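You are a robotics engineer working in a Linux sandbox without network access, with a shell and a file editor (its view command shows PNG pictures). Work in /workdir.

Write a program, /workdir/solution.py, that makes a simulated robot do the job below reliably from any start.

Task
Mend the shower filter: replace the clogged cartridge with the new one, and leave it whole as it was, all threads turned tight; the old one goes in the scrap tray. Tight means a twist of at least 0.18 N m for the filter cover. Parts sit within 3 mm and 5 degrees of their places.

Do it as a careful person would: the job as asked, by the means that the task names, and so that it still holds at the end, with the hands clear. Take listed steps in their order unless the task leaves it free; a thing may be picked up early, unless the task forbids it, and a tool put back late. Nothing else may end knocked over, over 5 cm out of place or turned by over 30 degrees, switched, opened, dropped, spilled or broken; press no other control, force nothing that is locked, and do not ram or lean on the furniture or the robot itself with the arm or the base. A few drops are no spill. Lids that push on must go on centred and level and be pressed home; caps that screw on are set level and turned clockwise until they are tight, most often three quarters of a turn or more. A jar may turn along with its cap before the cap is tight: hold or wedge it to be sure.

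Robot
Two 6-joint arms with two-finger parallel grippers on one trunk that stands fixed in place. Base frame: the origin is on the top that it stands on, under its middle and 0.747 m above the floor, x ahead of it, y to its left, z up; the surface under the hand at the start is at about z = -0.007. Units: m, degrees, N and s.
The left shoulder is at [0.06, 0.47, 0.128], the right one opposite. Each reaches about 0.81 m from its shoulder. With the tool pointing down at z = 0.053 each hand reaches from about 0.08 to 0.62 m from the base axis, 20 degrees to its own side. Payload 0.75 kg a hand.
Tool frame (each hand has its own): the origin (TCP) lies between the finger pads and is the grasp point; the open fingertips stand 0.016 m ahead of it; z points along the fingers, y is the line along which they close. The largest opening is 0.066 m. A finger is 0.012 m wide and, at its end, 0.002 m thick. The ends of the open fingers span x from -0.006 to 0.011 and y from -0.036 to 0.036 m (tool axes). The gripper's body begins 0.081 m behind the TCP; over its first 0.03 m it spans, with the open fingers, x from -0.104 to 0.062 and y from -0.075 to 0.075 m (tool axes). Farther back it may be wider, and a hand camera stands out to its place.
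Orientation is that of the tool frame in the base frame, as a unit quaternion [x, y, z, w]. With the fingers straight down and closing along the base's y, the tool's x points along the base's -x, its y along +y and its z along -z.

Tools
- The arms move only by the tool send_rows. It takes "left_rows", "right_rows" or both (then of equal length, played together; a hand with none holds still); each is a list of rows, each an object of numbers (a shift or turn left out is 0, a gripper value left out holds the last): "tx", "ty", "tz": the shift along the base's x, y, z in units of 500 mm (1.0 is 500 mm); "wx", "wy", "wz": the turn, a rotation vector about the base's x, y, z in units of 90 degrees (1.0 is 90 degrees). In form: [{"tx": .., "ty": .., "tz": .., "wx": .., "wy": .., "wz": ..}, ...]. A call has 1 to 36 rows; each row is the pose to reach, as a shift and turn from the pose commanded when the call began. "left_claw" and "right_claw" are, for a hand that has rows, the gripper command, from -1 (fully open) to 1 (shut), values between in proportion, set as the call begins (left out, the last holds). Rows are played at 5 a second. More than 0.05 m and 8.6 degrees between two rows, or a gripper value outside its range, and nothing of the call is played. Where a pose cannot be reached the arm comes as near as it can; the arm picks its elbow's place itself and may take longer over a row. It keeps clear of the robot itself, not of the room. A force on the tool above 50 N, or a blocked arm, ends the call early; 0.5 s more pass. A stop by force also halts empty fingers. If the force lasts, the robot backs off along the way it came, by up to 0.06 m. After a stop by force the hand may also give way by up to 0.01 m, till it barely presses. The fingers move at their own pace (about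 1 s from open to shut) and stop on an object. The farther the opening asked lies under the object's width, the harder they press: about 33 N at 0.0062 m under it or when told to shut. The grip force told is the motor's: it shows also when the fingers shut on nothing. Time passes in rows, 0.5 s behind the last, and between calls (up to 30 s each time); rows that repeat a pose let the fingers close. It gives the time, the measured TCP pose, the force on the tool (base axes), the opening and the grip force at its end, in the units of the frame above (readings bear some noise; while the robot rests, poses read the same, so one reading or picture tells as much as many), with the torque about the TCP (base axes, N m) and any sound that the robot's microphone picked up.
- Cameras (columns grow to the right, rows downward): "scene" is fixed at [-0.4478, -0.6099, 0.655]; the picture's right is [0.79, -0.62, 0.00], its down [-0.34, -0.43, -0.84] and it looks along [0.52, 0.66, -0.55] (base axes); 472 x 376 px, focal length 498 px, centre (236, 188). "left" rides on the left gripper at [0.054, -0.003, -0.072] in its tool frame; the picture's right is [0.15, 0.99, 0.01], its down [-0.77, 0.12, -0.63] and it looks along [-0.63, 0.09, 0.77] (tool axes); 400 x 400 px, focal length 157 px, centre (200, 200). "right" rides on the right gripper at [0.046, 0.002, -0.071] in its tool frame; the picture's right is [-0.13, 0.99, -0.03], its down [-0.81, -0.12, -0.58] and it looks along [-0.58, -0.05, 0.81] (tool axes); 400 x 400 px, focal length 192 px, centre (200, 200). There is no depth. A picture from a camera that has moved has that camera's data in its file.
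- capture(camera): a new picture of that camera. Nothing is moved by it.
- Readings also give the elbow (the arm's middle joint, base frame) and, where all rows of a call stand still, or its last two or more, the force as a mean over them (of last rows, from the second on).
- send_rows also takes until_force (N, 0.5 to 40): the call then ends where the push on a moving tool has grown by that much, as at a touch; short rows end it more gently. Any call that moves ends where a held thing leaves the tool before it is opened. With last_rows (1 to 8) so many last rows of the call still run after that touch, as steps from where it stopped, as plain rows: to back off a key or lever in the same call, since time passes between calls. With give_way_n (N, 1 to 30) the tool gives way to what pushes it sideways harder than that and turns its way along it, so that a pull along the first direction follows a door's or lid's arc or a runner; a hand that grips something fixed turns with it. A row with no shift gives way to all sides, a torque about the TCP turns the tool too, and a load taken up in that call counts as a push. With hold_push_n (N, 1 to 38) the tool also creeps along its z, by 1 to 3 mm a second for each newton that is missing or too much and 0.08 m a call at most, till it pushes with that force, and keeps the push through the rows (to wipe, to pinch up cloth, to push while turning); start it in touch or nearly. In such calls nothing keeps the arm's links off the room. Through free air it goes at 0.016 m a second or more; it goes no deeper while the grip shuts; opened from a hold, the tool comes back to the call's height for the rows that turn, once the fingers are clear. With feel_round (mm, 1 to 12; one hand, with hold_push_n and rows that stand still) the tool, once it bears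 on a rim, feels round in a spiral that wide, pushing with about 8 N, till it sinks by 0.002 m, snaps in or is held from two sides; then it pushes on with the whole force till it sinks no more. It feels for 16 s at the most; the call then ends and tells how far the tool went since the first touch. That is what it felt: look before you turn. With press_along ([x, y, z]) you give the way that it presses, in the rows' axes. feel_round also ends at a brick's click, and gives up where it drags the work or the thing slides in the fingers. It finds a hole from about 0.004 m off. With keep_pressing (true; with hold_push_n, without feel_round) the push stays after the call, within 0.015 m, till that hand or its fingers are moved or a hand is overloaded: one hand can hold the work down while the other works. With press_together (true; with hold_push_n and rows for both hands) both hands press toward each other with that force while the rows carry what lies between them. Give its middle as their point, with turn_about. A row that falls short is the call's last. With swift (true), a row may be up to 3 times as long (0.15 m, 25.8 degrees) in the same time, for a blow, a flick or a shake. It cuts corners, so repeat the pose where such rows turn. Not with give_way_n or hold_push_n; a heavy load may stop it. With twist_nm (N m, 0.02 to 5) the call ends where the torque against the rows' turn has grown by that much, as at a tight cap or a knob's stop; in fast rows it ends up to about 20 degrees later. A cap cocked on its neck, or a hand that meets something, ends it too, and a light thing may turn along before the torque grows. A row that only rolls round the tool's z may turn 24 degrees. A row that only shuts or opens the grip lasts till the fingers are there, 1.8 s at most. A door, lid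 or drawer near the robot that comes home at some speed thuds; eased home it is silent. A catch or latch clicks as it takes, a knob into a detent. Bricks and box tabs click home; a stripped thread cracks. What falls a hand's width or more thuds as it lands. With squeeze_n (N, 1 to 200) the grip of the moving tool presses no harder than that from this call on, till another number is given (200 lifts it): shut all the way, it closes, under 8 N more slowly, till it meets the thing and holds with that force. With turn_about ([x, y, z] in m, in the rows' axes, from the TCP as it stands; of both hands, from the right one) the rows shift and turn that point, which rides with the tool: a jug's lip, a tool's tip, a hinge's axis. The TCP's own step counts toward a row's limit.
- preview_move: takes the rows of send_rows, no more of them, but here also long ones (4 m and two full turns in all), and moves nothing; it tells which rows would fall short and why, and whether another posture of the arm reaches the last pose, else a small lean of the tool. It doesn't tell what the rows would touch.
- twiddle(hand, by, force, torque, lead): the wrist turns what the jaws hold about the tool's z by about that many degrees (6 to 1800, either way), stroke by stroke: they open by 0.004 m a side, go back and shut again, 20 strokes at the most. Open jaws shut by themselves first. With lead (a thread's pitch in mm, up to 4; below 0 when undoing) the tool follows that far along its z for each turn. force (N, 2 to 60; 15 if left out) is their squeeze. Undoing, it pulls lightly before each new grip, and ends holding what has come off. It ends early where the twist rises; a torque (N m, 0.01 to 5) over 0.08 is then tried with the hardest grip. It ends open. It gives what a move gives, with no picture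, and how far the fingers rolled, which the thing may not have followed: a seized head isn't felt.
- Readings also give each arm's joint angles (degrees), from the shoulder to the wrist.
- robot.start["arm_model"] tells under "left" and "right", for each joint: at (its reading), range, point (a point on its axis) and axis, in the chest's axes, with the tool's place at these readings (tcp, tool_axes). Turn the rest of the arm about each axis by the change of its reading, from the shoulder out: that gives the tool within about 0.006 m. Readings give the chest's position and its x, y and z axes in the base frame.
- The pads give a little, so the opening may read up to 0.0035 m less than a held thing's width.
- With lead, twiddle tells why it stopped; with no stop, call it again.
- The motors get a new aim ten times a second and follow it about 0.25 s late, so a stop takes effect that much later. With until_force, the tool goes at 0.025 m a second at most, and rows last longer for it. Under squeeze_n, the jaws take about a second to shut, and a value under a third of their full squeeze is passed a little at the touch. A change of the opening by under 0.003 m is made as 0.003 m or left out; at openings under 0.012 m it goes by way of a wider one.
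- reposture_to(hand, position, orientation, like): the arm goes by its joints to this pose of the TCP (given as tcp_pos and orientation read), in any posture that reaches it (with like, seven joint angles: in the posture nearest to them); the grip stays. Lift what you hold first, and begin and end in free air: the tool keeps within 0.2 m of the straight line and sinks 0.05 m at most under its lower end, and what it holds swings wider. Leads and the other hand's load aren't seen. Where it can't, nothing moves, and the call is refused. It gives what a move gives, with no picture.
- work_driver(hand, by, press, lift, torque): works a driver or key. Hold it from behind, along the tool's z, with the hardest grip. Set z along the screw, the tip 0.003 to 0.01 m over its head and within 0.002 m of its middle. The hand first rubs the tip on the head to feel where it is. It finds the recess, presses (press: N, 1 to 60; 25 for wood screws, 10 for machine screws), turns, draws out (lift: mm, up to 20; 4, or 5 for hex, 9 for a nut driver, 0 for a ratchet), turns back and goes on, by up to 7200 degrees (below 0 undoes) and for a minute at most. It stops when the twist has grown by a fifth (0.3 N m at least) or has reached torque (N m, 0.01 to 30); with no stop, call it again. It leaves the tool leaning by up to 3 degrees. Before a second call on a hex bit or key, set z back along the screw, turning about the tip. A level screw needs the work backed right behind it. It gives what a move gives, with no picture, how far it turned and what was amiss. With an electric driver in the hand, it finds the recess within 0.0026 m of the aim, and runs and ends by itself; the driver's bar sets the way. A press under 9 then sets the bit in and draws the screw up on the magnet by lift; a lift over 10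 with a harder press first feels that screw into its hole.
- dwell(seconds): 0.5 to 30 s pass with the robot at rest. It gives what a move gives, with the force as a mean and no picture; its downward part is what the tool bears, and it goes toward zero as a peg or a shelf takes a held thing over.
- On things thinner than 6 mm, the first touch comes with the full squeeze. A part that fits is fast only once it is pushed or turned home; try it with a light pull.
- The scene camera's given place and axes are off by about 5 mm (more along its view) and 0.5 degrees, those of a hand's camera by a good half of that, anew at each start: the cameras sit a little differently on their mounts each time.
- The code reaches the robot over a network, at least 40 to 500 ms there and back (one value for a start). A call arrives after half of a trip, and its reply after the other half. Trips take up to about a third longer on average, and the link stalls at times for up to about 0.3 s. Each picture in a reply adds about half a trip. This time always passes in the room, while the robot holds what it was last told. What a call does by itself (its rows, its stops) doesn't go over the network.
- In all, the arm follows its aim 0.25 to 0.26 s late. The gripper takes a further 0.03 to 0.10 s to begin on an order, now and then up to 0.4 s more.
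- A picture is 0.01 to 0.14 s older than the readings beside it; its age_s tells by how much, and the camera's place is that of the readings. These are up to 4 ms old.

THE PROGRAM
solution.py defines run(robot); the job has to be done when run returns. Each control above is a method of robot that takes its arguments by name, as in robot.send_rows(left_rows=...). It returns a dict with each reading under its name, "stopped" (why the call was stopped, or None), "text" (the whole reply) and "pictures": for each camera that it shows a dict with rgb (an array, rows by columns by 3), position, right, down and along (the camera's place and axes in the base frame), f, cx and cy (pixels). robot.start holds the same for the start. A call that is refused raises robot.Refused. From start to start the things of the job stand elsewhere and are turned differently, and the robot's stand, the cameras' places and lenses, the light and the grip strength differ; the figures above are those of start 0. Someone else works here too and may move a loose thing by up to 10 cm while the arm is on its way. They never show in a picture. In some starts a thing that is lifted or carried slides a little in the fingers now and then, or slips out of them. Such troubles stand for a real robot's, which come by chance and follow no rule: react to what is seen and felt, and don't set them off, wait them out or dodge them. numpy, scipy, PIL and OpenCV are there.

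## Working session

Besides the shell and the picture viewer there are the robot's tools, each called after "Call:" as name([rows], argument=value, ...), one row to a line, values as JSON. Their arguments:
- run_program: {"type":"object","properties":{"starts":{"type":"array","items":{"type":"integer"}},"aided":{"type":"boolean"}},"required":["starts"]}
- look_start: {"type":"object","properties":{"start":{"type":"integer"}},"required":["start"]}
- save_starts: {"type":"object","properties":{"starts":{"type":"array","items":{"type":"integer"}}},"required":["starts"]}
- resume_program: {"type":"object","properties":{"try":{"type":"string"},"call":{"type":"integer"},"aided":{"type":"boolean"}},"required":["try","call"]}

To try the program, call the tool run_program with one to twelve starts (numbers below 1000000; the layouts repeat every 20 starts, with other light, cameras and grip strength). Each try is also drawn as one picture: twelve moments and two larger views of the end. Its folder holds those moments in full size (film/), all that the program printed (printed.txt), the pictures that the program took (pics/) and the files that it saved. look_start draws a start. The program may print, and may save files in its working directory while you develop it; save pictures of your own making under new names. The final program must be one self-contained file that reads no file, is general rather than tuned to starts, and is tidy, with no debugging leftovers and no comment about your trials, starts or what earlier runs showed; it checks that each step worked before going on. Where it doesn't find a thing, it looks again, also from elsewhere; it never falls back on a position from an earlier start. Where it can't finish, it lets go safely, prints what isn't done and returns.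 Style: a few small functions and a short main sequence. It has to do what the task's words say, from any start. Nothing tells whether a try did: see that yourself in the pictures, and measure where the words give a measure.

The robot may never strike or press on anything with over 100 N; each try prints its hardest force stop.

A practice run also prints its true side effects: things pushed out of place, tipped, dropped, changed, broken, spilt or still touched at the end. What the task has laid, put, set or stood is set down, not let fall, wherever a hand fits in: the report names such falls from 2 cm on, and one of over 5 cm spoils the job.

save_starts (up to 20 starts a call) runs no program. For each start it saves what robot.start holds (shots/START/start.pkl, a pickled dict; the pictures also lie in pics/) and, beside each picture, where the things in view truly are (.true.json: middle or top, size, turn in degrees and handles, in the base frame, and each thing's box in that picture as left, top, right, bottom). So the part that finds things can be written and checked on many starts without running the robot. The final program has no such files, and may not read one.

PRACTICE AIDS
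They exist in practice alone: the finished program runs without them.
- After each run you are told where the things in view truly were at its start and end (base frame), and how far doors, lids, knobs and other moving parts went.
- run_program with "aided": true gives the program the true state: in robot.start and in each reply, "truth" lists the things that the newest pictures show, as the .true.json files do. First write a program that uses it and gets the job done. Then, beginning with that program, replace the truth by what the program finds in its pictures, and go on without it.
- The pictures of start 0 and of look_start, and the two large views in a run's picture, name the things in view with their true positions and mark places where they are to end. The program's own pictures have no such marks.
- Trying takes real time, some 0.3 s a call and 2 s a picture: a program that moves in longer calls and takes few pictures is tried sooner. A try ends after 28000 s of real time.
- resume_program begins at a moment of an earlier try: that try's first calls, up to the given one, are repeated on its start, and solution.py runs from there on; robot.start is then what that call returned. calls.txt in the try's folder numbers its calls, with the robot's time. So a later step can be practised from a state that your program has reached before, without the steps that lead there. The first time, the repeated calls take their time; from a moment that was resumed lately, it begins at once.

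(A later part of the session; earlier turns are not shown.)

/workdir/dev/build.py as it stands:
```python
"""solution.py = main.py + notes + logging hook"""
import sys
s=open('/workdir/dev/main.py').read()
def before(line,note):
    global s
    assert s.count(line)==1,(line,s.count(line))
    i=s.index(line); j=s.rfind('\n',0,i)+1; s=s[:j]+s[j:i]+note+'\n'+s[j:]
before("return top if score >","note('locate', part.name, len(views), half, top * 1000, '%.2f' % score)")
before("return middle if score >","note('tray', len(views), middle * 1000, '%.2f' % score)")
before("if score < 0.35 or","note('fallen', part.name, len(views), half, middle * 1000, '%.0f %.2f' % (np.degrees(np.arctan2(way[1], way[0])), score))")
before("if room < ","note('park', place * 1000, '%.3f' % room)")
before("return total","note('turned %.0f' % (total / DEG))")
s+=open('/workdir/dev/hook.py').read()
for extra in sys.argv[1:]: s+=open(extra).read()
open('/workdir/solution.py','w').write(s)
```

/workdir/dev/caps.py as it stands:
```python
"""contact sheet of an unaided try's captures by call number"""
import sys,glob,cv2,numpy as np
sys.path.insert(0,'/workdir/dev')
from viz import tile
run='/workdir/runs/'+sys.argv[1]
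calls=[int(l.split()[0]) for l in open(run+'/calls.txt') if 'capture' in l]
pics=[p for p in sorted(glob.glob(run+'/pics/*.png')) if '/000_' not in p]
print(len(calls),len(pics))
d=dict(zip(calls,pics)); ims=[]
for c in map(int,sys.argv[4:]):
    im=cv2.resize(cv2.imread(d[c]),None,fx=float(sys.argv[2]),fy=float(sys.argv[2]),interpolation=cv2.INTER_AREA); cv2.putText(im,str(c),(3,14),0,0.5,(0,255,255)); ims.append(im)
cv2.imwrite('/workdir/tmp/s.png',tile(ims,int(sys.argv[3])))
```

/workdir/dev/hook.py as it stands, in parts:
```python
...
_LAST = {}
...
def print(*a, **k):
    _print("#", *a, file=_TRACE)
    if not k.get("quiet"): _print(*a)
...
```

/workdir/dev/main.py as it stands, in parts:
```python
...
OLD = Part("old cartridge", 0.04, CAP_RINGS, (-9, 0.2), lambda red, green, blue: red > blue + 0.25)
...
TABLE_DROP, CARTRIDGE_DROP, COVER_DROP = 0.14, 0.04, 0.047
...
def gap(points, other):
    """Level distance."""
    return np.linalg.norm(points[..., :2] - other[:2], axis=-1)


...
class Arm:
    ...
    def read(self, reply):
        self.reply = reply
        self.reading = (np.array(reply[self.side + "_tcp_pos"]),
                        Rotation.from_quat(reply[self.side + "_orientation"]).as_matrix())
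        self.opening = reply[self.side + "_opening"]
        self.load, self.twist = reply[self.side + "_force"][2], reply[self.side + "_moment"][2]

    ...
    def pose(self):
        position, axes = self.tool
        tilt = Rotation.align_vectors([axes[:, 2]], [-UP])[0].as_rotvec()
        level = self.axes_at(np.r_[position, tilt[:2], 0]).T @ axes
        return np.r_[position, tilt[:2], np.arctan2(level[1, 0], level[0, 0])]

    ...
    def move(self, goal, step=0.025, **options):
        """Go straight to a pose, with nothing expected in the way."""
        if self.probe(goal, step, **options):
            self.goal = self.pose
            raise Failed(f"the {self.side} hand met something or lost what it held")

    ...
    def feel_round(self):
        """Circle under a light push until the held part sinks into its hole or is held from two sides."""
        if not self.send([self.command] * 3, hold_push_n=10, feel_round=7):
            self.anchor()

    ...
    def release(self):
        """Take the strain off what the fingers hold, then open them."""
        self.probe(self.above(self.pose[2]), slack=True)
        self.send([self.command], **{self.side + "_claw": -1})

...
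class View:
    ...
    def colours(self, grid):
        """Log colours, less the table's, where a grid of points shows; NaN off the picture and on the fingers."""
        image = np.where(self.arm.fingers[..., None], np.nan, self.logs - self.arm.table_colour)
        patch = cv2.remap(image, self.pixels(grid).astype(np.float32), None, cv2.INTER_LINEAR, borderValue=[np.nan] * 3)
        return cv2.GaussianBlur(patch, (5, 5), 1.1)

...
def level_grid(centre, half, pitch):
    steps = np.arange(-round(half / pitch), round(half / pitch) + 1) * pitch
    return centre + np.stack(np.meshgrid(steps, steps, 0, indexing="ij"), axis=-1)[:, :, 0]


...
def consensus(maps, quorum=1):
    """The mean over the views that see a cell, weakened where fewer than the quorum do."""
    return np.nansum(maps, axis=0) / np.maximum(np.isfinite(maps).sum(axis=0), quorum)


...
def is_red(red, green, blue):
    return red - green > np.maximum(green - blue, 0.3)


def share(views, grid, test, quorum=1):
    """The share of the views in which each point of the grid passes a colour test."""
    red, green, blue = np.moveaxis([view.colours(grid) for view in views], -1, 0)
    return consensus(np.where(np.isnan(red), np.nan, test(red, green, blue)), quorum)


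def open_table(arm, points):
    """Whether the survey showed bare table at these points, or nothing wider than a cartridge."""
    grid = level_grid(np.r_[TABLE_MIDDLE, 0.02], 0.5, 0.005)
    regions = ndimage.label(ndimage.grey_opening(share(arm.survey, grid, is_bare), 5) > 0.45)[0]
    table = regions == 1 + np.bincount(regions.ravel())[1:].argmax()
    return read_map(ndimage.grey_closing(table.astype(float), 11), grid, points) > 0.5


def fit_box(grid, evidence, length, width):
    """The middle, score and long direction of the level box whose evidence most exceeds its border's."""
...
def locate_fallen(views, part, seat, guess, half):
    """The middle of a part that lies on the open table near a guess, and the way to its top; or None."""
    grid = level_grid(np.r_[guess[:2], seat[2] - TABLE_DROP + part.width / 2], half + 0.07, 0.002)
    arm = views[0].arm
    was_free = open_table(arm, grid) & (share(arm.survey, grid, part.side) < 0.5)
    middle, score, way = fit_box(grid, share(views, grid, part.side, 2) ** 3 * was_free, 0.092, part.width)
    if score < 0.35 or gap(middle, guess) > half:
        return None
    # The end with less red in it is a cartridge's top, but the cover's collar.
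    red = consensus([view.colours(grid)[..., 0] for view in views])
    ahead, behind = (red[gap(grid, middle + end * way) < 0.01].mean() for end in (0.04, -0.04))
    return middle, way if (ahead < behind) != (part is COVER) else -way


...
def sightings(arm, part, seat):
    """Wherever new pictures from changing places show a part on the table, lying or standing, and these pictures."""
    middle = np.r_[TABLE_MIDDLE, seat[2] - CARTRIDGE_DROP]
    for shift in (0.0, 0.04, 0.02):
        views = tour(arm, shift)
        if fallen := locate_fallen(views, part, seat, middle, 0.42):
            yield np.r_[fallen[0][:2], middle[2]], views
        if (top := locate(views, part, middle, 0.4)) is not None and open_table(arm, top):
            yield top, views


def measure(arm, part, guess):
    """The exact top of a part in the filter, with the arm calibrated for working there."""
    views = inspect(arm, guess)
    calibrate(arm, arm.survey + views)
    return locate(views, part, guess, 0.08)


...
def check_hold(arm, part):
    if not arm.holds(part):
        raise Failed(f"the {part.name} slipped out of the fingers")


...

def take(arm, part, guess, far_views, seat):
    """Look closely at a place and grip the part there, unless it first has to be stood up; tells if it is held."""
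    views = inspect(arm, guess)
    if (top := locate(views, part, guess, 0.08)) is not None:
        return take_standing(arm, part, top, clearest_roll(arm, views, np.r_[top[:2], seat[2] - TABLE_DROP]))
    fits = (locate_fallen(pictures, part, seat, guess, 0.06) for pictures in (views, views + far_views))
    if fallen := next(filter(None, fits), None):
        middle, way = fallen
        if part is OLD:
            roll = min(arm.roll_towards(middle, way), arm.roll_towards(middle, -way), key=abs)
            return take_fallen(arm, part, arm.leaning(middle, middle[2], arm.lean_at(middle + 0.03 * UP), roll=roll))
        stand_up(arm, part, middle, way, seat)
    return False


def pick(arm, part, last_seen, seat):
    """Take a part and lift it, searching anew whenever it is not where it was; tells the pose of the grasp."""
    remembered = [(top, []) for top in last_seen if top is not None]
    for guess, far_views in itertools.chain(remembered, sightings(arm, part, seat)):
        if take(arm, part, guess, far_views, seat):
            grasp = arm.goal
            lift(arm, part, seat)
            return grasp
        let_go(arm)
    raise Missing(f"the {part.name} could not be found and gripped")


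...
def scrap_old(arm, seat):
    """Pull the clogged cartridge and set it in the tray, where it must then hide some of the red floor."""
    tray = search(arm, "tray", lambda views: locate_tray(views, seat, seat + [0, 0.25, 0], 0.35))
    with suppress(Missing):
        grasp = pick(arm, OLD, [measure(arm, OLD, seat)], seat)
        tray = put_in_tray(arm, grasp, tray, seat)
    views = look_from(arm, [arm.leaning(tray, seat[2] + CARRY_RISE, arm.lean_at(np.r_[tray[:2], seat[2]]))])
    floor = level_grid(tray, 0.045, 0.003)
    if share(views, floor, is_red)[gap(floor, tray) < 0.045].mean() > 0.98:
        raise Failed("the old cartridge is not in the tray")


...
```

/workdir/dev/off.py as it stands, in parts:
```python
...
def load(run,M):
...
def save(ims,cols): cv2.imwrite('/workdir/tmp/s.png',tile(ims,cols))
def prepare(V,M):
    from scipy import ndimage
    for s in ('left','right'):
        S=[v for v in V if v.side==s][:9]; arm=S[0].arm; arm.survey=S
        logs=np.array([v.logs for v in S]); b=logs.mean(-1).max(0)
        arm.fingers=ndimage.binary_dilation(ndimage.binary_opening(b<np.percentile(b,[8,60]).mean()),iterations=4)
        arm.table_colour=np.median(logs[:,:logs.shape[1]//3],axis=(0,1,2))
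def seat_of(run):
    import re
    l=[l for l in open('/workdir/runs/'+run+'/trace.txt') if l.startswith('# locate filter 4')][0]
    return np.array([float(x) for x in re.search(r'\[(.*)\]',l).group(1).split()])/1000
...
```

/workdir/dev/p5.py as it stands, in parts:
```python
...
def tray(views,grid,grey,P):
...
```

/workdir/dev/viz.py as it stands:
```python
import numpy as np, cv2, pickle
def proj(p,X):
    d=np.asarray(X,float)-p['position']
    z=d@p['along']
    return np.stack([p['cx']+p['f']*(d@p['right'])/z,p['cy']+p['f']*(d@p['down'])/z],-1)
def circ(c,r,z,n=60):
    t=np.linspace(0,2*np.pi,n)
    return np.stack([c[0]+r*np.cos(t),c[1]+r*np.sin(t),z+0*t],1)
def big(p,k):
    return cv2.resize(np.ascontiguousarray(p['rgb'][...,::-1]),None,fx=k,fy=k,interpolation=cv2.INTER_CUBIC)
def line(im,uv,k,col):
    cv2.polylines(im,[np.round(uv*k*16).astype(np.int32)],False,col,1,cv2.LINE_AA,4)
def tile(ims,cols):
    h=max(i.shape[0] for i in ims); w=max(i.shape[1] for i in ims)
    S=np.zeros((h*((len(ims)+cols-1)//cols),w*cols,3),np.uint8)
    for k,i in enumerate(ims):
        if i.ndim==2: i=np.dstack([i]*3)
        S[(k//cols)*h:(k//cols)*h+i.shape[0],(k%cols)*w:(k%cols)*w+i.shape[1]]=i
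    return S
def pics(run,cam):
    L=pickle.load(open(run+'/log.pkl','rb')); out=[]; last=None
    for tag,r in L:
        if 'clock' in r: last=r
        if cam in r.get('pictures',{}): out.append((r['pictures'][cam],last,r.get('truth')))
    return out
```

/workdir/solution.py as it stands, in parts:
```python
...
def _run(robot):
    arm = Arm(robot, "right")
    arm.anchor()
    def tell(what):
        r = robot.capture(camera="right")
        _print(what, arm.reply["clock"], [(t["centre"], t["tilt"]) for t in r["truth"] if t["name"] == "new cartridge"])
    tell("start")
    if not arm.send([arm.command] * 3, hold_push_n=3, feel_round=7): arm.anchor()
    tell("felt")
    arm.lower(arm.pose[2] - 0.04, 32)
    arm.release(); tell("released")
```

Call:
resume_program(try="049_start123", call=215, aided=true)

```text
start 123: the program ran to its end; ended at 452 s after 20 calls; force stops 0; side effects: the hand isn't clear of sf cartridge; picture: runs/050_start123/film.png
truly, at the start (base frame, m): new cartridge middle [0.175, -0.089, 0.048], turned 49.0 degrees; filter cover middle [0.093, -0.153, 0.1], turned -98.0 degrees; clogged cartridge middle [0.093, -0.153, 0.091], turned -98.0 degrees; scrap top [0.202, 0.115, -0.002], turned -107.0 degrees; leaflet middle [0.375, -0.163, 0.134], turned -91.0 degrees; cross handle middle [0.237, -0.541, 0.003], turned -19.0 degrees
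truly, at the end (base frame, m): new cartridge middle [0.094, -0.153, 0.091], turned 2.0 degrees; filter cover middle [0.205, -0.259, 0.044], turned -104.0 degrees; clogged cartridge middle [0.19, 0.111, 0.052], turned -44.0 degrees; scrap top [0.201, 0.115, -0.002], turned -107.0 degrees; leaflet middle [0.375, -0.163, 0.134], turned -91.0 degrees; scrap tray middle [0.201, 0.115, 0.011], turned -107.0 degrees; cross handle middle [0.237, -0.541, 0.003], turned -19.0 degrees
start 416.7 [([0.095, -0.154, 0.116], 4)]
felt 436.5 [([0.089, -0.153, 0.107], 5)]
released 451.4 [([0.094, -0.153, 0.091], 0)]
```

Call:
resume_program(try="049_start125", call=221, aided=true)

```text
start 125: the program ran to its end; ended at 431 s after 20 calls; force stops 0; side effects: the hand isn't clear of sf cartridge; picture: runs/051_start125/film.png
truly, at the start (base frame, m): new cartridge middle [0.293, -0.252, 0.044], turned 79.0 degrees; filter cover middle [0.345, -0.09, 0.095], turned -18.0 degrees; clogged cartridge middle [0.345, -0.09, 0.085], turned -88.0 degrees; scrap top [0.385, 0.21, -0.004], turned -82.0 degrees; scrap tray middle [0.385, 0.21, 0.008], turned -82.0 degrees; leaflet middle [0.618, -0.157, 0.119], turned -99.0 degrees; cross handle middle [0.549, -0.437, 0.0], turned -40.0 degrees
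truly, at the end (base frame, m): new cartridge middle [0.349, -0.093, 0.094], turned 14.0 degrees; filter cover middle [0.156, -0.179, 0.04], turned 59.0 degrees; clogged cartridge middle [0.381, 0.207, 0.048], turned -35.0 degrees; scrap top [0.385, 0.21, -0.004], turned -82.0 degrees; leaflet middle [0.618, -0.157, 0.119], turned -99.0 degrees; scrap tray middle [0.385, 0.21, 0.008], turned -82.0 degrees; cross handle middle [0.549, -0.437, 0.0], turned -40.0 degrees
start 404.1 [([0.344, -0.09, 0.11], 4)]
felt 415.1 [([0.348, -0.095, 0.104], 6)]
released 430.3 [([0.349, -0.093, 0.094], 6)]
```

```bash
cd /workdir && python3 - <<'E'
p='dev/main.py'
s=open(p).read()
def sub(a,b):
    global s
    assert s.count(a)==1,a; s=s.replace(a,b)
sub("hold_push_n=10, feel_round=7","hold_push_n=3, feel_round=7")
sub('''    """Wherever new pictures from changing places show a part on the table, lying or standing, and these pictures."""
''','''    """Wherever new pictures from changing places show a part on the table, and how it lies unless it stands."""
''')
sub("middle[2]], views\n","middle[2]], fallen\n")
sub("yield top, views\n","yield top, None\n")
sub("def take(arm, part, guess, far_views, seat):","def take(arm, part, guess, seen_lying, seat):")
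sub('''    fits = (locate_fallen(pictures, part, seat, guess, 0.06) for pictures in (views, views + far_views))
    if fallen := next(filter(None, fits), None):
''','''    if fallen := locate_fallen(views, part, seat, guess, 0.06) or seen_lying:
''')
sub("[(top, []) for top","[(top, None) for top")
sub("for guess, far_views in","for guess, seen_lying in")
sub("take(arm, part, guess, far_views, seat)","take(arm, part, guess, seen_lying, seat)")
open(p,'w').write(s)
E
grep -c far_views dev/main.py; awk 'length>120' dev/main.py | wc -l; cp dev/main.py solution.py; diff dev/main_v6.py solution.py | grep '^>'
```

```text
0
0
>     def feel_round(self):
>         """Circle under a light push until the held part sinks into its hole or is held from two sides."""
>         if not self.send([self.command] * 3, hold_push_n=3, feel_round=7):
>             self.anchor()
> 
>     """Wherever new pictures from changing places show a part on the table, and how it lies unless it stands."""
>             yield np.r_[fallen[0][:2], middle[2]], fallen
>             yield top, None
> def take(arm, part, guess, seen_lying, seat):
>     if fallen := locate_fallen(views, part, seat, guess, 0.06) or seen_lying:
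>     remembered = [(top, None) for top in last_seen if top is not None]
>     for guess, seen_lying in itertools.chain(remembered, sightings(arm, part, seat)):
>         if take(arm, part, guess, seen_lying, seat):
> def put(arm, part, pose):
>     arm.lower(pose[2] - 0.025, 4)
>     put(arm, NEW, pose_at(seat, seat[2] - GRASP_DEPTH, 90 * DEG))
>     arm.feel_round()
>     arm.lower(seat[2] - GRASP_DEPTH - 0.025, 32)
```

Call:
run_program(starts=[51216,7317,64418,8519,300620,9721,41822,5923,270024,3125,86226,14327], aided=false)

```text
start 51216: the program ran to its end; ended at 646 s after 311 calls; force stops 0; side effects: none; picture: runs/052_start51216/film.png
truly, at the start (base frame, m): new cartridge middle [0.288, -0.201, 0.044], turned -17.0 degrees; filter cover middle [0.176, -0.211, 0.09], turned -14.0 degrees; clogged cartridge middle [0.176, -0.211, 0.081], turned -102.0 degrees; scrap top [0.312, 0.051, 0.001], turned -87.0 degrees; leaflet middle [0.461, -0.343, 0.137], turned -94.0 degrees; cross handle middle [0.27, -0.644, 0.006], turned 6.0 degrees
truly, at the end (base frame, m): new cartridge middle [0.177, -0.211, 0.081], turned -90.0 degrees; filter cover middle [0.176, -0.211, 0.09], turned -83.0 degrees; clogged cartridge middle [0.31, 0.053, 0.048], turned -41.0 degrees; scrap top [0.312, 0.051, 0.001], turned -87.0 degrees; leaflet middle [0.461, -0.343, 0.137], turned -94.0 degrees; cross handle middle [0.27, -0.644, 0.006], turned 6.0 degrees
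Done: the new cartridge is in, the cover is tight and the old cartridge is in the tray.

start 7317: the program ran to its end; ended at 596 s after 323 calls; force stops 0; side effects: none; picture: runs/052_start7317/film.png
truly, at the start (base frame, m): new cartridge middle [0.267, -0.168, 0.042], turned 5.0 degrees; filter cover middle [0.151, -0.135, 0.092], turned -78.0 degrees; clogged cartridge middle [0.151, -0.135, 0.083], turned -78.0 degrees; scrap top [0.13, 0.18, -0.005], turned -71.0 degrees; leaflet middle [0.435, -0.19, 0.123], turned -81.0 degrees; scrap tray middle [0.13, 0.18, 0.007], turned -71.0 degrees; cross handle middle [0.411, -0.493, 0.0], turned -4.0 degrees
truly, at the end (base frame, m): new cartridge middle [0.151, -0.136, 0.083], turned -96.0 degrees; filter cover middle [0.151, -0.135, 0.092], turned 25.0 degrees; clogged cartridge middle [0.129, 0.183, 0.046], turned -46.0 degrees; scrap top [0.13, 0.179, -0.005], turned -71.0 degrees; leaflet middle [0.435, -0.19, 0.123], turned -81.0 degrees; cross handle middle [0.411, -0.493, 0.0], turned -4.0 degrees; scrap tray middle [0.13, 0.179, 0.007], turned -71.0 degrees
Done: the new cartridge is in, the cover is tight and the old cartridge is in the tray.

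start 64418: the program ran to its end; ended at 561 s after 321 calls; force stops 0; side effects: none; picture: runs/052_start64418/film.png
truly, at the start (base frame, m): new cartridge middle [0.061, -0.287, 0.046], turned -92.0 degrees; filter cover middle [0.095, -0.117, 0.094], turned 25.0 degrees; clogged cartridge middle [0.095, -0.117, 0.085], turned -88.0 degrees; scrap top [0.156, 0.173, 0.001], turned -90.0 degrees; leaflet middle [0.327, -0.193, 0.136], turned -101.0 degrees; cross handle middle [0.287, -0.499, 0.006], turned -22.0 degrees; tape measure middle [0.488, -0.615, 0.029], turned -99.0 degrees
truly, at the end (base frame, m): new cartridge middle [0.095, -0.117, 0.085], turned 143.0 degrees; filter cover middle [0.095, -0.117, 0.093], turned 170.0 degrees; clogged cartridge middle [0.16, 0.175, 0.05], turned -53.0 degrees; scrap top [0.156, 0.173, 0.001], turned -90.0 degrees; leaflet middle [0.327, -0.193, 0.136], turned -101.0 degrees; cross handle middle [0.287, -0.499, 0.006], turned -22.0 degrees; scrap tray middle [0.156, 0.173, 0.012], turned -90.0 degrees
Done: the new cartridge is in, the cover is tight and the old cartridge is in the tray.

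start 8519: the program ran to its end; ended at 608 s after 340 calls; force stops 0; side effects: none; picture: runs/052_start8519/film.png
truly, at the start (base frame, m): new cartridge middle [-0.001, -0.187, 0.04], turned -84.0 degrees; filter cover middle [0.112, -0.117, 0.085], turned -90.0 degrees; clogged cartridge middle [0.112, -0.117, 0.077], turned -90.0 degrees; scrap top [0.176, 0.17, -0.002], turned -84.0 degrees; cross handle middle [0.296, -0.519, 0.003], turned 11.0 degrees; leaflet middle [0.316, -0.243, 0.134], turned -90.0 degrees; tape measure middle [0.514, -0.678, 0.028], turned -118.0 degrees
truly, at the end (base frame, m): new cartridge middle [0.112, -0.117, 0.077], turned 121.0 degrees; filter cover middle [0.112, -0.117, 0.085], turned 164.0 degrees; clogged cartridge middle [0.177, 0.168, 0.044], turned -53.0 degrees; scrap top [0.176, 0.17, -0.002], turned -84.0 degrees; leaflet middle [0.316, -0.243, 0.134], turned -90.0 degrees; cross handle middle [0.296, -0.519, 0.003], turned 11.0 degrees; scrap tray middle [0.176, 0.17, 0.01], turned -84.0 degrees
Done: the new cartridge is in, the cover is tight and the old cartridge is in the tray.

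start 300620: the program ran to its end; ended at 695 s after 322 calls; force stops 0; side effects: none; picture: runs/052_start300620/film.png
truly, at the start (base frame, m): new cartridge middle [0.019, -0.307, 0.046], turned 38.0 degrees; filter cover middle [0.1, -0.052, 0.1], turned 127.0 degrees; clogged cartridge middle [0.1, -0.052, 0.089], turned -91.0 degrees; scrap top [0.148, 0.252, -0.003], turned -92.0 degrees; cross handle middle [0.193, -0.467, 0.002], turned -17.0 degrees; tape measure middle [0.489, -0.614, 0.029], turned -130.0 degrees; scrap tray middle [0.148, 0.252, 0.01], turned -92.0 degrees
truly, at the end (base frame, m): new cartridge middle [0.1, -0.053, 0.089], turned -58.0 degrees; filter cover middle [0.1, -0.052, 0.098], turned -50.0 degrees; clogged cartridge middle [0.144, 0.248, 0.05], turned -71.0 degrees; scrap top [0.148, 0.252, -0.003], turned -92.0 degrees; cross handle middle [0.193, -0.467, 0.002], turned -17.0 degrees; scrap tray middle [0.148, 0.252, 0.01], turned -92.0 degrees; leaflet middle [0.391, 0.072, 0.121], turned -109.0 degrees
Done: the new cartridge is in, the cover is tight and the old cartridge is in the tray.

start 9721: the program ran to its end; ended at 570 s after 318 calls; force stops 0; side effects: none; picture: runs/052_start9721/film.png
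truly, at the start (base frame, m): new cartridge middle [0.169, -0.316, 0.052], turned -59.0 degrees; filter cover middle [0.149, -0.089, 0.106], turned 10.0 degrees; clogged cartridge middle [0.149, -0.089, 0.096], turned -92.0 degrees; scrap top [0.227, 0.209, 0.002], turned -86.0 degrees; leaflet middle [0.432, -0.1, 0.136], turned -95.0 degrees; cross handle middle [0.29, -0.434, 0.008], turned -19.0 degrees; scrap tray middle [0.227, 0.209, 0.014], turned -86.0 degrees; tape measure middle [0.471, -0.65, 0.032], turned -83.0 degrees
truly, at the end (base frame, m): new cartridge middle [0.149, -0.09, 0.096], turned -128.0 degrees; filter cover middle [0.149, -0.089, 0.105], turned -41.0 degrees; clogged cartridge middle [0.228, 0.218, 0.056], turned -52.0 degrees; scrap top [0.227, 0.209, 0.002], turned -86.0 degrees; cross handle middle [0.29, -0.434, 0.008], turned -19.0 degrees; scrap tray middle [0.227, 0.209, 0.014], turned -86.0 degrees; leaflet middle [0.432, -0.1, 0.136], turned -95.0 degrees
Done: the new cartridge is in, the cover is tight and the old cartridge is in the tray.

start 41822: the program ran to its end; ended at 734 s after 395 calls; force stops 0; side effects: sf spent was dropped, not set down; picture: runs/052_start41822/film.png
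truly, at the start (base frame, m): new cartridge middle [0.114, -0.236, 0.051], turned -32.0 degrees; filter cover middle [0.187, -0.073, 0.101], turned 29.0 degrees; clogged cartridge middle [0.187, -0.073, 0.092], turned -77.0 degrees; scrap top [0.167, 0.228, 0.004], turned -65.0 degrees; leaflet middle [0.486, -0.126, 0.124], turned -83.0 degrees; cross handle middle [0.389, -0.41, 0.009], turned 47.0 degrees; scrap tray middle [0.167, 0.228, 0.016], turned -65.0 degrees
truly, at the end (base frame, m): new cartridge middle [0.188, -0.074, 0.092], turned -141.0 degrees; filter cover middle [0.187, -0.073, 0.1], turned -93.0 degrees; clogged cartridge middle [0.156, 0.225, 0.055], turned -62.0 degrees; scrap top [0.167, 0.228, 0.004], turned -65.0 degrees; scrap tray middle [0.167, 0.228, 0.016], turned -65.0 degrees; cross handle middle [0.389, -0.41, 0.009], turned 47.0 degrees; leaflet middle [0.486, -0.126, 0.124], turned -83.0 degrees
Trying again: the left hand met something or lost what it held.
Done: the new cartridge is in, the cover is tight and the old cartridge is in the tray.

start 5923: the program ran to its end; ended at 573 s after 328 calls; force stops 1, the hardest at 50 N; side effects: none; picture: runs/052_start5923/film.png
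truly, at the start (base frame, m): new cartridge middle [0.175, -0.089, 0.048], turned 49.0 degrees; filter cover middle [0.093, -0.153, 0.1], turned -98.0 degrees; clogged cartridge middle [0.093, -0.153, 0.091], turned -98.0 degrees; scrap top [0.202, 0.115, -0.002], turned -107.0 degrees; cross handle middle [0.237, -0.541, 0.003], turned -19.0 degrees; leaflet middle [0.375, -0.163, 0.134], turned -91.0 degrees; tape measure middle [0.333, -0.701, 0.026], turned -64.0 degrees
truly, at the end (base frame, m): new cartridge middle [0.093, -0.153, 0.091], turned -60.0 degrees; filter cover middle [0.093, -0.153, 0.1], turned 141.0 degrees; clogged cartridge middle [0.202, 0.113, 0.052], turned -49.0 degrees; scrap top [0.202, 0.115, -0.002], turned -107.0 degrees; leaflet middle [0.375, -0.163, 0.134], turned -91.0 degrees; cross handle middle [0.237, -0.541, 0.003], turned -19.0 degrees; scrap tray middle [0.202, 0.115, 0.011], turned -107.0 degrees
Done: the new cartridge is in, the cover is tight and the old cartridge is in the tray.

start 270024: the program ran to its end; ended at 640 s after 344 calls; force stops 0; side effects: none; picture: runs/052_start270024/film.png
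truly, at the start (base frame, m): new cartridge middle [0.095, -0.181, 0.043], turned 101.0 degrees; filter cover middle [0.171, -0.039, 0.091], turned 114.0 degrees; clogged cartridge middle [0.171, -0.039, 0.081], turned -59.0 degrees; scrap top [0.076, 0.233, -0.001], turned -57.0 degrees; leaflet middle [0.404, 0.151, 0.137], turned -60.0 degrees; cross handle middle [0.489, -0.237, 0.004], turned 16.0 degrees; scrap tray middle [0.076, 0.233, 0.011], turned -57.0 degrees
truly, at the end (base frame, m): new cartridge middle [0.171, -0.039, 0.081], turned -25.0 degrees; filter cover middle [0.171, -0.039, 0.089], turned 147.0 degrees; clogged cartridge middle [0.077, 0.226, 0.047], turned -68.0 degrees; scrap top [0.076, 0.233, -0.001], turned -57.0 degrees; leaflet middle [0.404, 0.151, 0.137], turned -60.0 degrees; scrap tray middle [0.076, 0.233, 0.011], turned -57.0 degrees; cross handle middle [0.489, -0.237, 0.004], turned 16.0 degrees
Done: the new cartridge is in, the cover is tight and the old cartridge is in the tray.

start 3125: the program ran to its end; ended at 571 s after 321 calls; force stops 0; side effects: none; picture: runs/052_start3125/film.png
truly, at the start (base frame, m): new cartridge middle [0.293, -0.252, 0.044], turned 79.0 degrees; filter cover middle [0.345, -0.09, 0.095], turned -18.0 degrees; clogged cartridge middle [0.345, -0.09, 0.085], turned -88.0 degrees; scrap top [0.385, 0.21, -0.004], turned -82.0 degrees; scrap tray middle [0.385, 0.21, 0.008], turned -82.0 degrees; leaflet middle [0.618, -0.157, 0.119], turned -99.0 degrees; cross handle middle [0.549, -0.437, 0.0], turned -40.0 degrees
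truly, at the end (base frame, m): new cartridge middle [0.345, -0.091, 0.086], turned 15.0 degrees; filter cover middle [0.345, -0.09, 0.095], turned -48.0 degrees; clogged cartridge middle [0.383, 0.209, 0.048], turned -34.0 degrees; scrap top [0.385, 0.21, -0.004], turned -82.0 degrees; scrap tray middle [0.385, 0.21, 0.008], turned -82.0 degrees
Done: the new cartridge is in, the cover is tight and the old cartridge is in the tray.

start 86226: the program ran to its end; ended at 592 s after 333 calls; force stops 0; side effects: none; picture: runs/052_start86226/film.png
truly, at the start (base frame, m): new cartridge middle [0.301, -0.183, 0.043], turned -56.0 degrees; filter cover middle [0.221, -0.1, 0.091], turned 31.0 degrees; clogged cartridge middle [0.221, -0.1, 0.082], turned -57.0 degrees; scrap top [0.1, 0.188, -0.002], turned -47.0 degrees; leaflet middle [0.402, 0.145, 0.125], turned -58.0 degrees; scrap tray middle [0.1, 0.188, 0.011], turned -47.0 degrees; cross handle middle [0.504, -0.372, 0.003], turned -1.0 degrees
truly, at the end (base frame, m): new cartridge middle [0.221, -0.1, 0.082], turned -100.0 degrees; filter cover middle [0.221, -0.1, 0.09], turned 120.0 degrees; clogged cartridge middle [0.094, 0.181, 0.047], turned -51.0 degrees; scrap top [0.1, 0.188, -0.002], turned -47.0 degrees; leaflet middle [0.402, 0.145, 0.125], turned -58.0 degrees; scrap tray middle [0.1, 0.188, 0.011], turned -47.0 degrees; cross handle middle [0.504, -0.372, 0.003], turned -1.0 degrees
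Done: the new cartridge is in, the cover is tight and the old cartridge is in the tray.

start 14327: the program ran to its end; ended at 620 s after 324 calls; force stops 0; side effects: none; picture: runs/052_start14327/film.png
truly, at the start (base frame, m): new cartridge middle [0.241, -0.241, 0.046], turned -113.0 degrees; filter cover middle [0.204, -0.088, 0.096], turned 85.0 degrees; clogged cartridge middle [0.204, -0.088, 0.086], turned -97.0 degrees; scrap top [0.315, 0.187, 0.0], turned -100.0 degrees; leaflet middle [0.434, -0.195, 0.136], turned -94.0 degrees; scrap tray middle [0.315, 0.187, 0.012], turned -100.0 degrees; cross handle middle [0.271, -0.482, 0.005], turned -8.0 degrees
truly, at the end (base frame, m): new cartridge middle [0.204, -0.088, 0.086], turned 159.0 degrees; filter cover middle [0.204, -0.088, 0.095], turned -88.0 degrees; clogged cartridge middle [0.318, 0.188, 0.05], turned -55.0 degrees; scrap top [0.316, 0.187, 0.0], turned -100.0 degrees; cross handle middle [0.271, -0.482, 0.005], turned -8.0 degrees; leaflet middle [0.434, -0.195, 0.136], turned -94.0 degrees; scrap tray middle [0.316, 0.187, 0.012], turned -100.0 degrees
Done: the new cartridge is in, the cover is tight and the old cartridge is in the tray.
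```

```bash
cd /workdir && r=052_start41822; awk '{k=$4; if (k!=p) {printf "%s[%s]", (n>1? "x" n " ":" "), substr(k,1,1) $1; n=0}; n++; p=k} END {print ""}' runs/$r/calls.txt | sed 's/\[s[0-9]*\] //g; s/[][]//g' | cut -c100-520
```

```text
 c50 c52 c54 c56 s57x52 c109 c111 c113 c115 c117 c119 c121 c123 s124x5 c129 s130x10 c140 c142 s143x3 r146 s147x6 c153 c155 c157 c159 s160x2 c162 c164 c166 c168 c170 c172 c174 c176 c178 c180 c182 c184 c186 c188 c190 c192 c194 c196 c198 c200 c202 c204 c206 c208 c210 c212 c214 c216 s217x6 c223 c225 c227 c229 s230x4 c234 s235x22 r257 s258x17 c275 c277 c279 c281 s282x6 c288 c290 c292 c294 s295x3 c298 s299x6 c305 c307 c309 
```

```bash
cd /workdir && python3 dev/caps.py 041_start41822 0.6 4 140 142 162 166 170 172 178 216
```

```text
Traceback (most recent call last):
  File "/workdir/dev/caps.py", line 6, in <module>
    calls=[int(l.split()[0]) for l in open(run+'/calls.txt') if 'capture' in l]
                                      ~~~~^^^^^^^^^^^^^^^^^^
FileNotFoundError: [Errno 2] No such file or directory: '/workdir/runs/041_start41822/calls.txt'
```

View /workdir/tmp/s.png

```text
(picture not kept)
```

```bash
cd /workdir && python3 dev/caps.py 052_start41822 0.6 4 140 142 162 166 170 172 178 216
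```

```text
93 93
```

View /workdir/tmp/s.png

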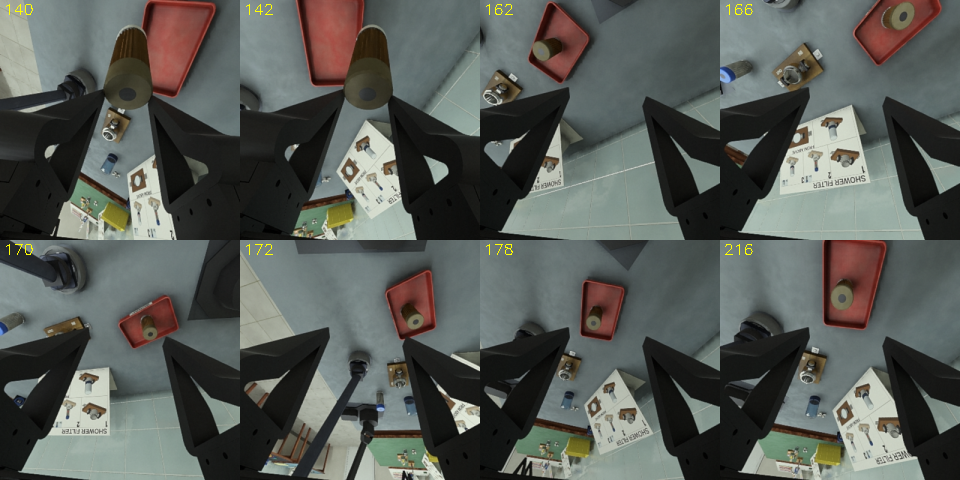

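```bash
cd /workdir && cat dev/drop.py | head -50; cat > dev/f2.py <<'E'
import sys,re; sys.path.insert(0,'/workdir/dev')
import main as M; from off import *
for f in sorted(glob.glob('/workdir/runs/0[234]*/trace.txt')):
    run=f.split('/')[-2]; pos={}; hit=None
    for l in open(f):
        for n,x,y,z,t in re.findall(r'(old|tray)\((-?\d+),(-?\d+),(-?\d+) y-?\d+ t(\d+)',l): pos[n]=np.array([int(x),int(y),int(z),int(t)])
        if len(pos)==2 and ' l ' in l and 'look' in l and np.linalg.norm((pos['old']-pos['tray'])[:2])<110 and pos['old'][3]>30: hit=(pos['old'],pos['old']-pos['tray'])
    if hit: print(run,*hit)
E
python3 dev/f2.py
```

```text
# ---------------- development: let a part fall on purpose, chosen by the start's camera pose ----------------
_put, _lift, _lifts = put, lift, [0]
def _plan(arm):
    rng = np.random.default_rng(int(abs(arm.robot.start["pictures"]["scene"]["position"][0]) * 1e5) + SALT)
    return rng, rng.choice(DROPS) == _lifts[0], rng.uniform() < IN_LIFT
def _drop(arm, part, goal, rng, k, tilt):
    goal[3:5] += rng.choice([-1, 1], 2) * tilt
    arm.move(goal, step=0.01)
    print("DROP", part.name, _lifts[0], k)
    _lifts[0] = 99
    arm.release(); arm.grip(part)
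    if arm.holds(part): arm.release()
    check_hold(arm, part)
def lift(arm, part, seat):
    _lifts[0] += 1
    rng, now, in_lift = _plan(arm)
    if not (now and in_lift):
        return _lift(arm, part, seat)
    at_seat = gap(arm.pose, seat) < 0.04
    if part is not COVER and at_seat: pull_free(arm)
    k = rng.uniform(0.4, 1); goal = arm.above(arm.pose[2] + k * (seat[2] + CARRY_RISE - arm.pose[2]))
    arm.move(goal, step=0.006)
    _drop(arm, part, goal, rng, "lift %.1f" % k, 0.01 if at_seat else 0.1)
def put(arm, part, pose, force=4):
    rng, now, in_lift = _plan(arm)
    if not now:
        return _put(arm, part, pose, force)
    k = rng.uniform(0.1, 0.9)
    _drop(arm, part, arm.goal + k * (pose - arm.goal) * [1, 1, 0, 1, 1, 1], rng, "carry %.1f" % k, 0.05)
DROPS, SALT, IN_LIFT = [1, 2, 3, 4], 0, 0.7
026_start36 [302  48 226  49] [-10  -3 212  49]
026_start45 [377 211 224  31] [ -8   1 216  31]
027_start20 [146 278  19  90] [-1 26  9 90]
027_start23 [207 130 231  35] [  5  15 220  35]
027_start36 [310  78 225  55] [ -2  27 211  55]
027_start47 [296 127  39  63] [-15 -49  27  63]
028_start20 [146 259  19  90] [-1  7  9 90]
028_start23 [207 133 230  36] [  5  18 219  36]
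028_start36 [310  72 224  51] [ -2  21 210  51]
028_start45 [437 111  16  90] [-14 -53   8  90]
028_start47 [262 138  36  69] [-41 -34  24  69]
033_start45 [380 225 233  34] [ -5  15 225  34]
033_start63 [189 125 223  31] [-13  10 212  31]
033_start65 [381 229 222  32] [ -4  19 214  32]
033_start68 [201 184 225  31] [  5   6 213  31]
034_start45 [378 223 235  37] [ -7  13 227  37]
035_start71 [403 165 220  32] [ 12   3 209  32]
036_start83 [203 129 234  36] [  1  14 223  36]
036_start85 [377 220 234  35] [ -8  10 226  35]
036_start88 [201 186 223  32] [  5   8 211  32]
036_start91 [401 161 209  31] [ 10  -1 198  31]
036_start96 [313  77 223  51] [  1  26 209  51]
037_start103 [204 134 229  38] [  2  19 218  38]
037_start116 [311  75 226  48] [ -1  24 212  48]
037_start117 [135 187 219  33] [  5   7 212  33]
037_start97 [135 186 221  32] [  5   6 214  32]
042_start6611 [406 162 216  31] [ 15   0 205  31]
049_start123 [202 141 223  34] [  0  26 212  34]
049_start125 [381 223 233  38] [ -4  13 225  38]
049_start128 [203 187 219  32] [  7   9 207  32]
049_start131 [398 140 221  32] [  7 -22 210  32]
049_start136 [315  75 224  48] [  3  24 210  48]
```

```bash
cd /workdir && cat > dev/f3.py <<'E'
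import sys,re; sys.path.insert(0,'/workdir/dev')
import main as M; from off import *
ims=[]
for run in '027_start20 027_start47 028_start20 028_start47 028_start45'.split():
    V=load(run,M); prepare(V,M); seat=seat_of(run)
    W=[v for v in V if v.side=='left' and v.op>0.06 and v.truth['old']['tilt']>45 and M.gap(np.array(v.truth['old']['centre']),np.array(v.truth['tray']['centre']))<0.11]
    arm=W[0].arm; arm.errors=[e[6] for e in pickle.load(open('/workdir/runs/'+run+'/log.pkl','rb')) if e[0]=='look' and e[2]=='left'][-1]
    c=np.array(W[-1].truth['old']['centre']); t=np.array(W[-1].truth['tray']['centre'])
    grid=M.level_grid(np.r_[t[:2],seat[2]-M.TABLE_DROP+.02],.13,.002)
    m=np.nanmedian([v.colours(grid) for v in W[-10:]],axis=0)
    on=M.gap(grid,c)<0.012; 
    e=np.nanmedian([v.colours(grid) for v in arm.survey],axis=0)
    print(run,len(W),'old',np.round(np.median(m[on],axis=0),2).tolist(),'tray',np.round(np.median(e[M.gap(grid,t)<0.04],axis=0),2).tolist())
    ims.append((np.nan_to_num(128+120*m)[...,::-1],np.dstack([255*M.share(W[-10:],grid,lambda r,g,b:(r>b+.25)&~M.is_red(r,g,b))**3]*3)))
save([cv2.resize(np.clip(i[k],0,255).astype(np.uint8),None,fx=1.3,fy=1.3) for k in (0,1) for i in ims],5)
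E
python3 dev/f3.py 2>&1 | grep -v Warn | sed 's/\(\.[0-9][0-9]\)[0-9]*/\1/g'
```

```text
  m=np.nanmedian([v.colours(grid) for v in W[-10:]],axis=0)
027_start20 8 old [-0.01, -0.49, -0.87] tray [0.5, -0.05, -0.31]
027_start47 8 old [-0.33, -0.68, -1.29] tray [0.46, -0.18, -0.5]
028_start20 32 old [0.02, -0.44, -0.81] tray [0.5, -0.05, -0.31]
028_start47 32 old [-0.37, -0.75, -1.33] tray [0.43, -0.21, -0.51]
028_start45 34 old [-0.28, -0.68, -1.27] tray [-0.05, -0.18, -0.23]
```

View /workdir/tmp/s.png

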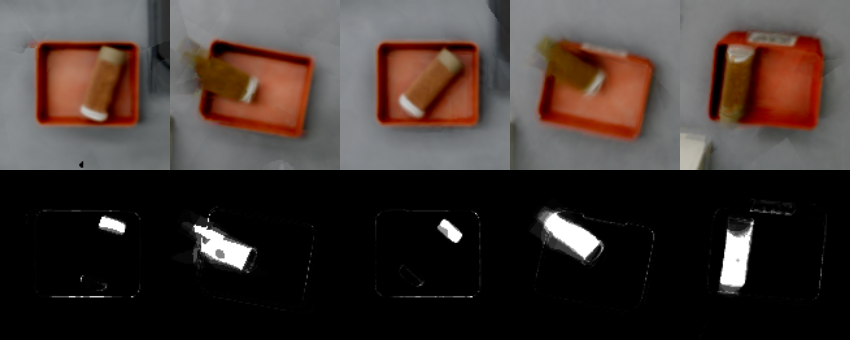

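```bash
cd /workdir && cp dev/main.py dev/main_v7.py && python3 - <<'E'
p='dev/main.py'
s=open(p).read()
def sub(a,b):
    global s
    assert s.count(a)==1,a; s=s.replace(a,b)
sub('''    """The middle of a part that lies on the open table near a guess, and the way to its top; or None."""
''','''    """The middle of a part lying near a guess, on the open table or in the tray, and the way to its top; or None."""
''')
sub('''    was_free = open_table(arm, grid) & (share(arm.survey, grid, part.side) < 0.5)
    middle, score, way = fit_box(grid, share(views, grid, part.side, 2) ** 3 * was_free, 0.092, part.width)
''','''    red, red_before = (consensus([view.colours(grid)[..., 0] for view in seen]) for seen in (views, arm.survey))
    was_free = open_table(arm, grid) & (share(arm.survey, grid, part.side) < 0.5)
    hides_tray = (share(arm.survey, grid, is_red) > 0.5) & (red < red_before - 0.3) & (gap(grid, seat) > 0.09)
    evidence = share(views, grid, part.side, 2) ** 3 * (was_free | hides_tray)
    middle, score, way = fit_box(grid, evidence, 0.092, part.width)
''')
sub('''    red = consensus([view.colours(grid)[..., 0] for view in views])
''','')
sub('''        grasp = pick(arm, OLD, [measure(arm, OLD, seat)], seat)
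''','''        grasp = pick(arm, OLD, [measure(arm, OLD, seat), np.r_[tray[:2], seat[2] - CARTRIDGE_DROP]], seat)
''')
open(p,'w').write(s)
E
awk 'length>120' dev/main.py | wc -l
cat > dev/f4.py <<'E'
"""old-cartridge detections, before and after, on all logged left-hand searches"""
import sys,re,itertools; sys.path.insert(0,'/workdir/dev')
import main as M, main_v7 as M0; from off import *
for f in sorted(glob.glob('/workdir/runs/0[234]*/trace.txt')):
    run=f.split('/')[-2]
    if int(run[:3])<27 or 'fallen old' not in open(f).read(): continue
    V=load(run,M); prepare(V,M)
    try: seat=seat_of(run)
    except IndexError: continue
    out=[]
    for k,g in itertools.groupby([v for v in V if v.side=='left'][17:],lambda v:'tour' in v.who):
        g=list(g); g=g[:9] if k else g[-4:]; t=g[-1].truth['old']; c=np.array(t['centre'])
        if len(g)<4 or g[-1].op<0.06: continue
        r=[m.locate_fallen(g,m.OLD,seat,*((np.r_[M.TABLE_MIDDLE,0],.42) if k else (c,.06))) for m in (M0,M)]
        out.append('%s t%d %s'%('far' if k else 'near',t['tilt'],'>'.join('-' if x is None else '%d'%(1000*M.gap(x[0],c)) for x in r)))
    print(run,'; '.join(out[:3]))
E
python3 dev/f4.py 2>&1 | tail -20
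cat > dev/droptray.py <<'E'

# development only: let the old cartridge fall once over the tray
_put = put
def put(arm, part, pose):
    if part is OLD and not _LAST.get("dropped"):
        _LAST["dropped"] = True
        rng = np.random.default_rng(int(arm.reply["clock"] * 10))
        goal = np.r_[pose[:2], arm.goal[2] - rng.uniform(0, 0.1), pose[3:]]
        goal[3:5] += rng.choice([0, 0.2]) * rng.normal(size=2)
        arm.move(goal, step=0.01); arm.release(); check_hold(arm, part)
    return _put(arm, part, pose)
seat_new = refit_cover = lambda *a: None
E
python3 dev/build.py dev/droptray.py
```

```text
0
027_start20 near t90 ->31
027_start45 near t27 ->-
027_start47 near t63 39>51
028_start20 near t90 ->-; far t90 ->24
028_start45 near t90 ->-; far t90 17>18; near t90 34>34
028_start47 near t69 ->-; far t69 ->29
035_start76 near t90 21>21; far t90 31>31; near t90 21>21
035_start82 near t90 20>20; far t90 19>19; near t90 20>20
036_start96 near t0 ->-; far t0 42>42; near t0 ->-
```

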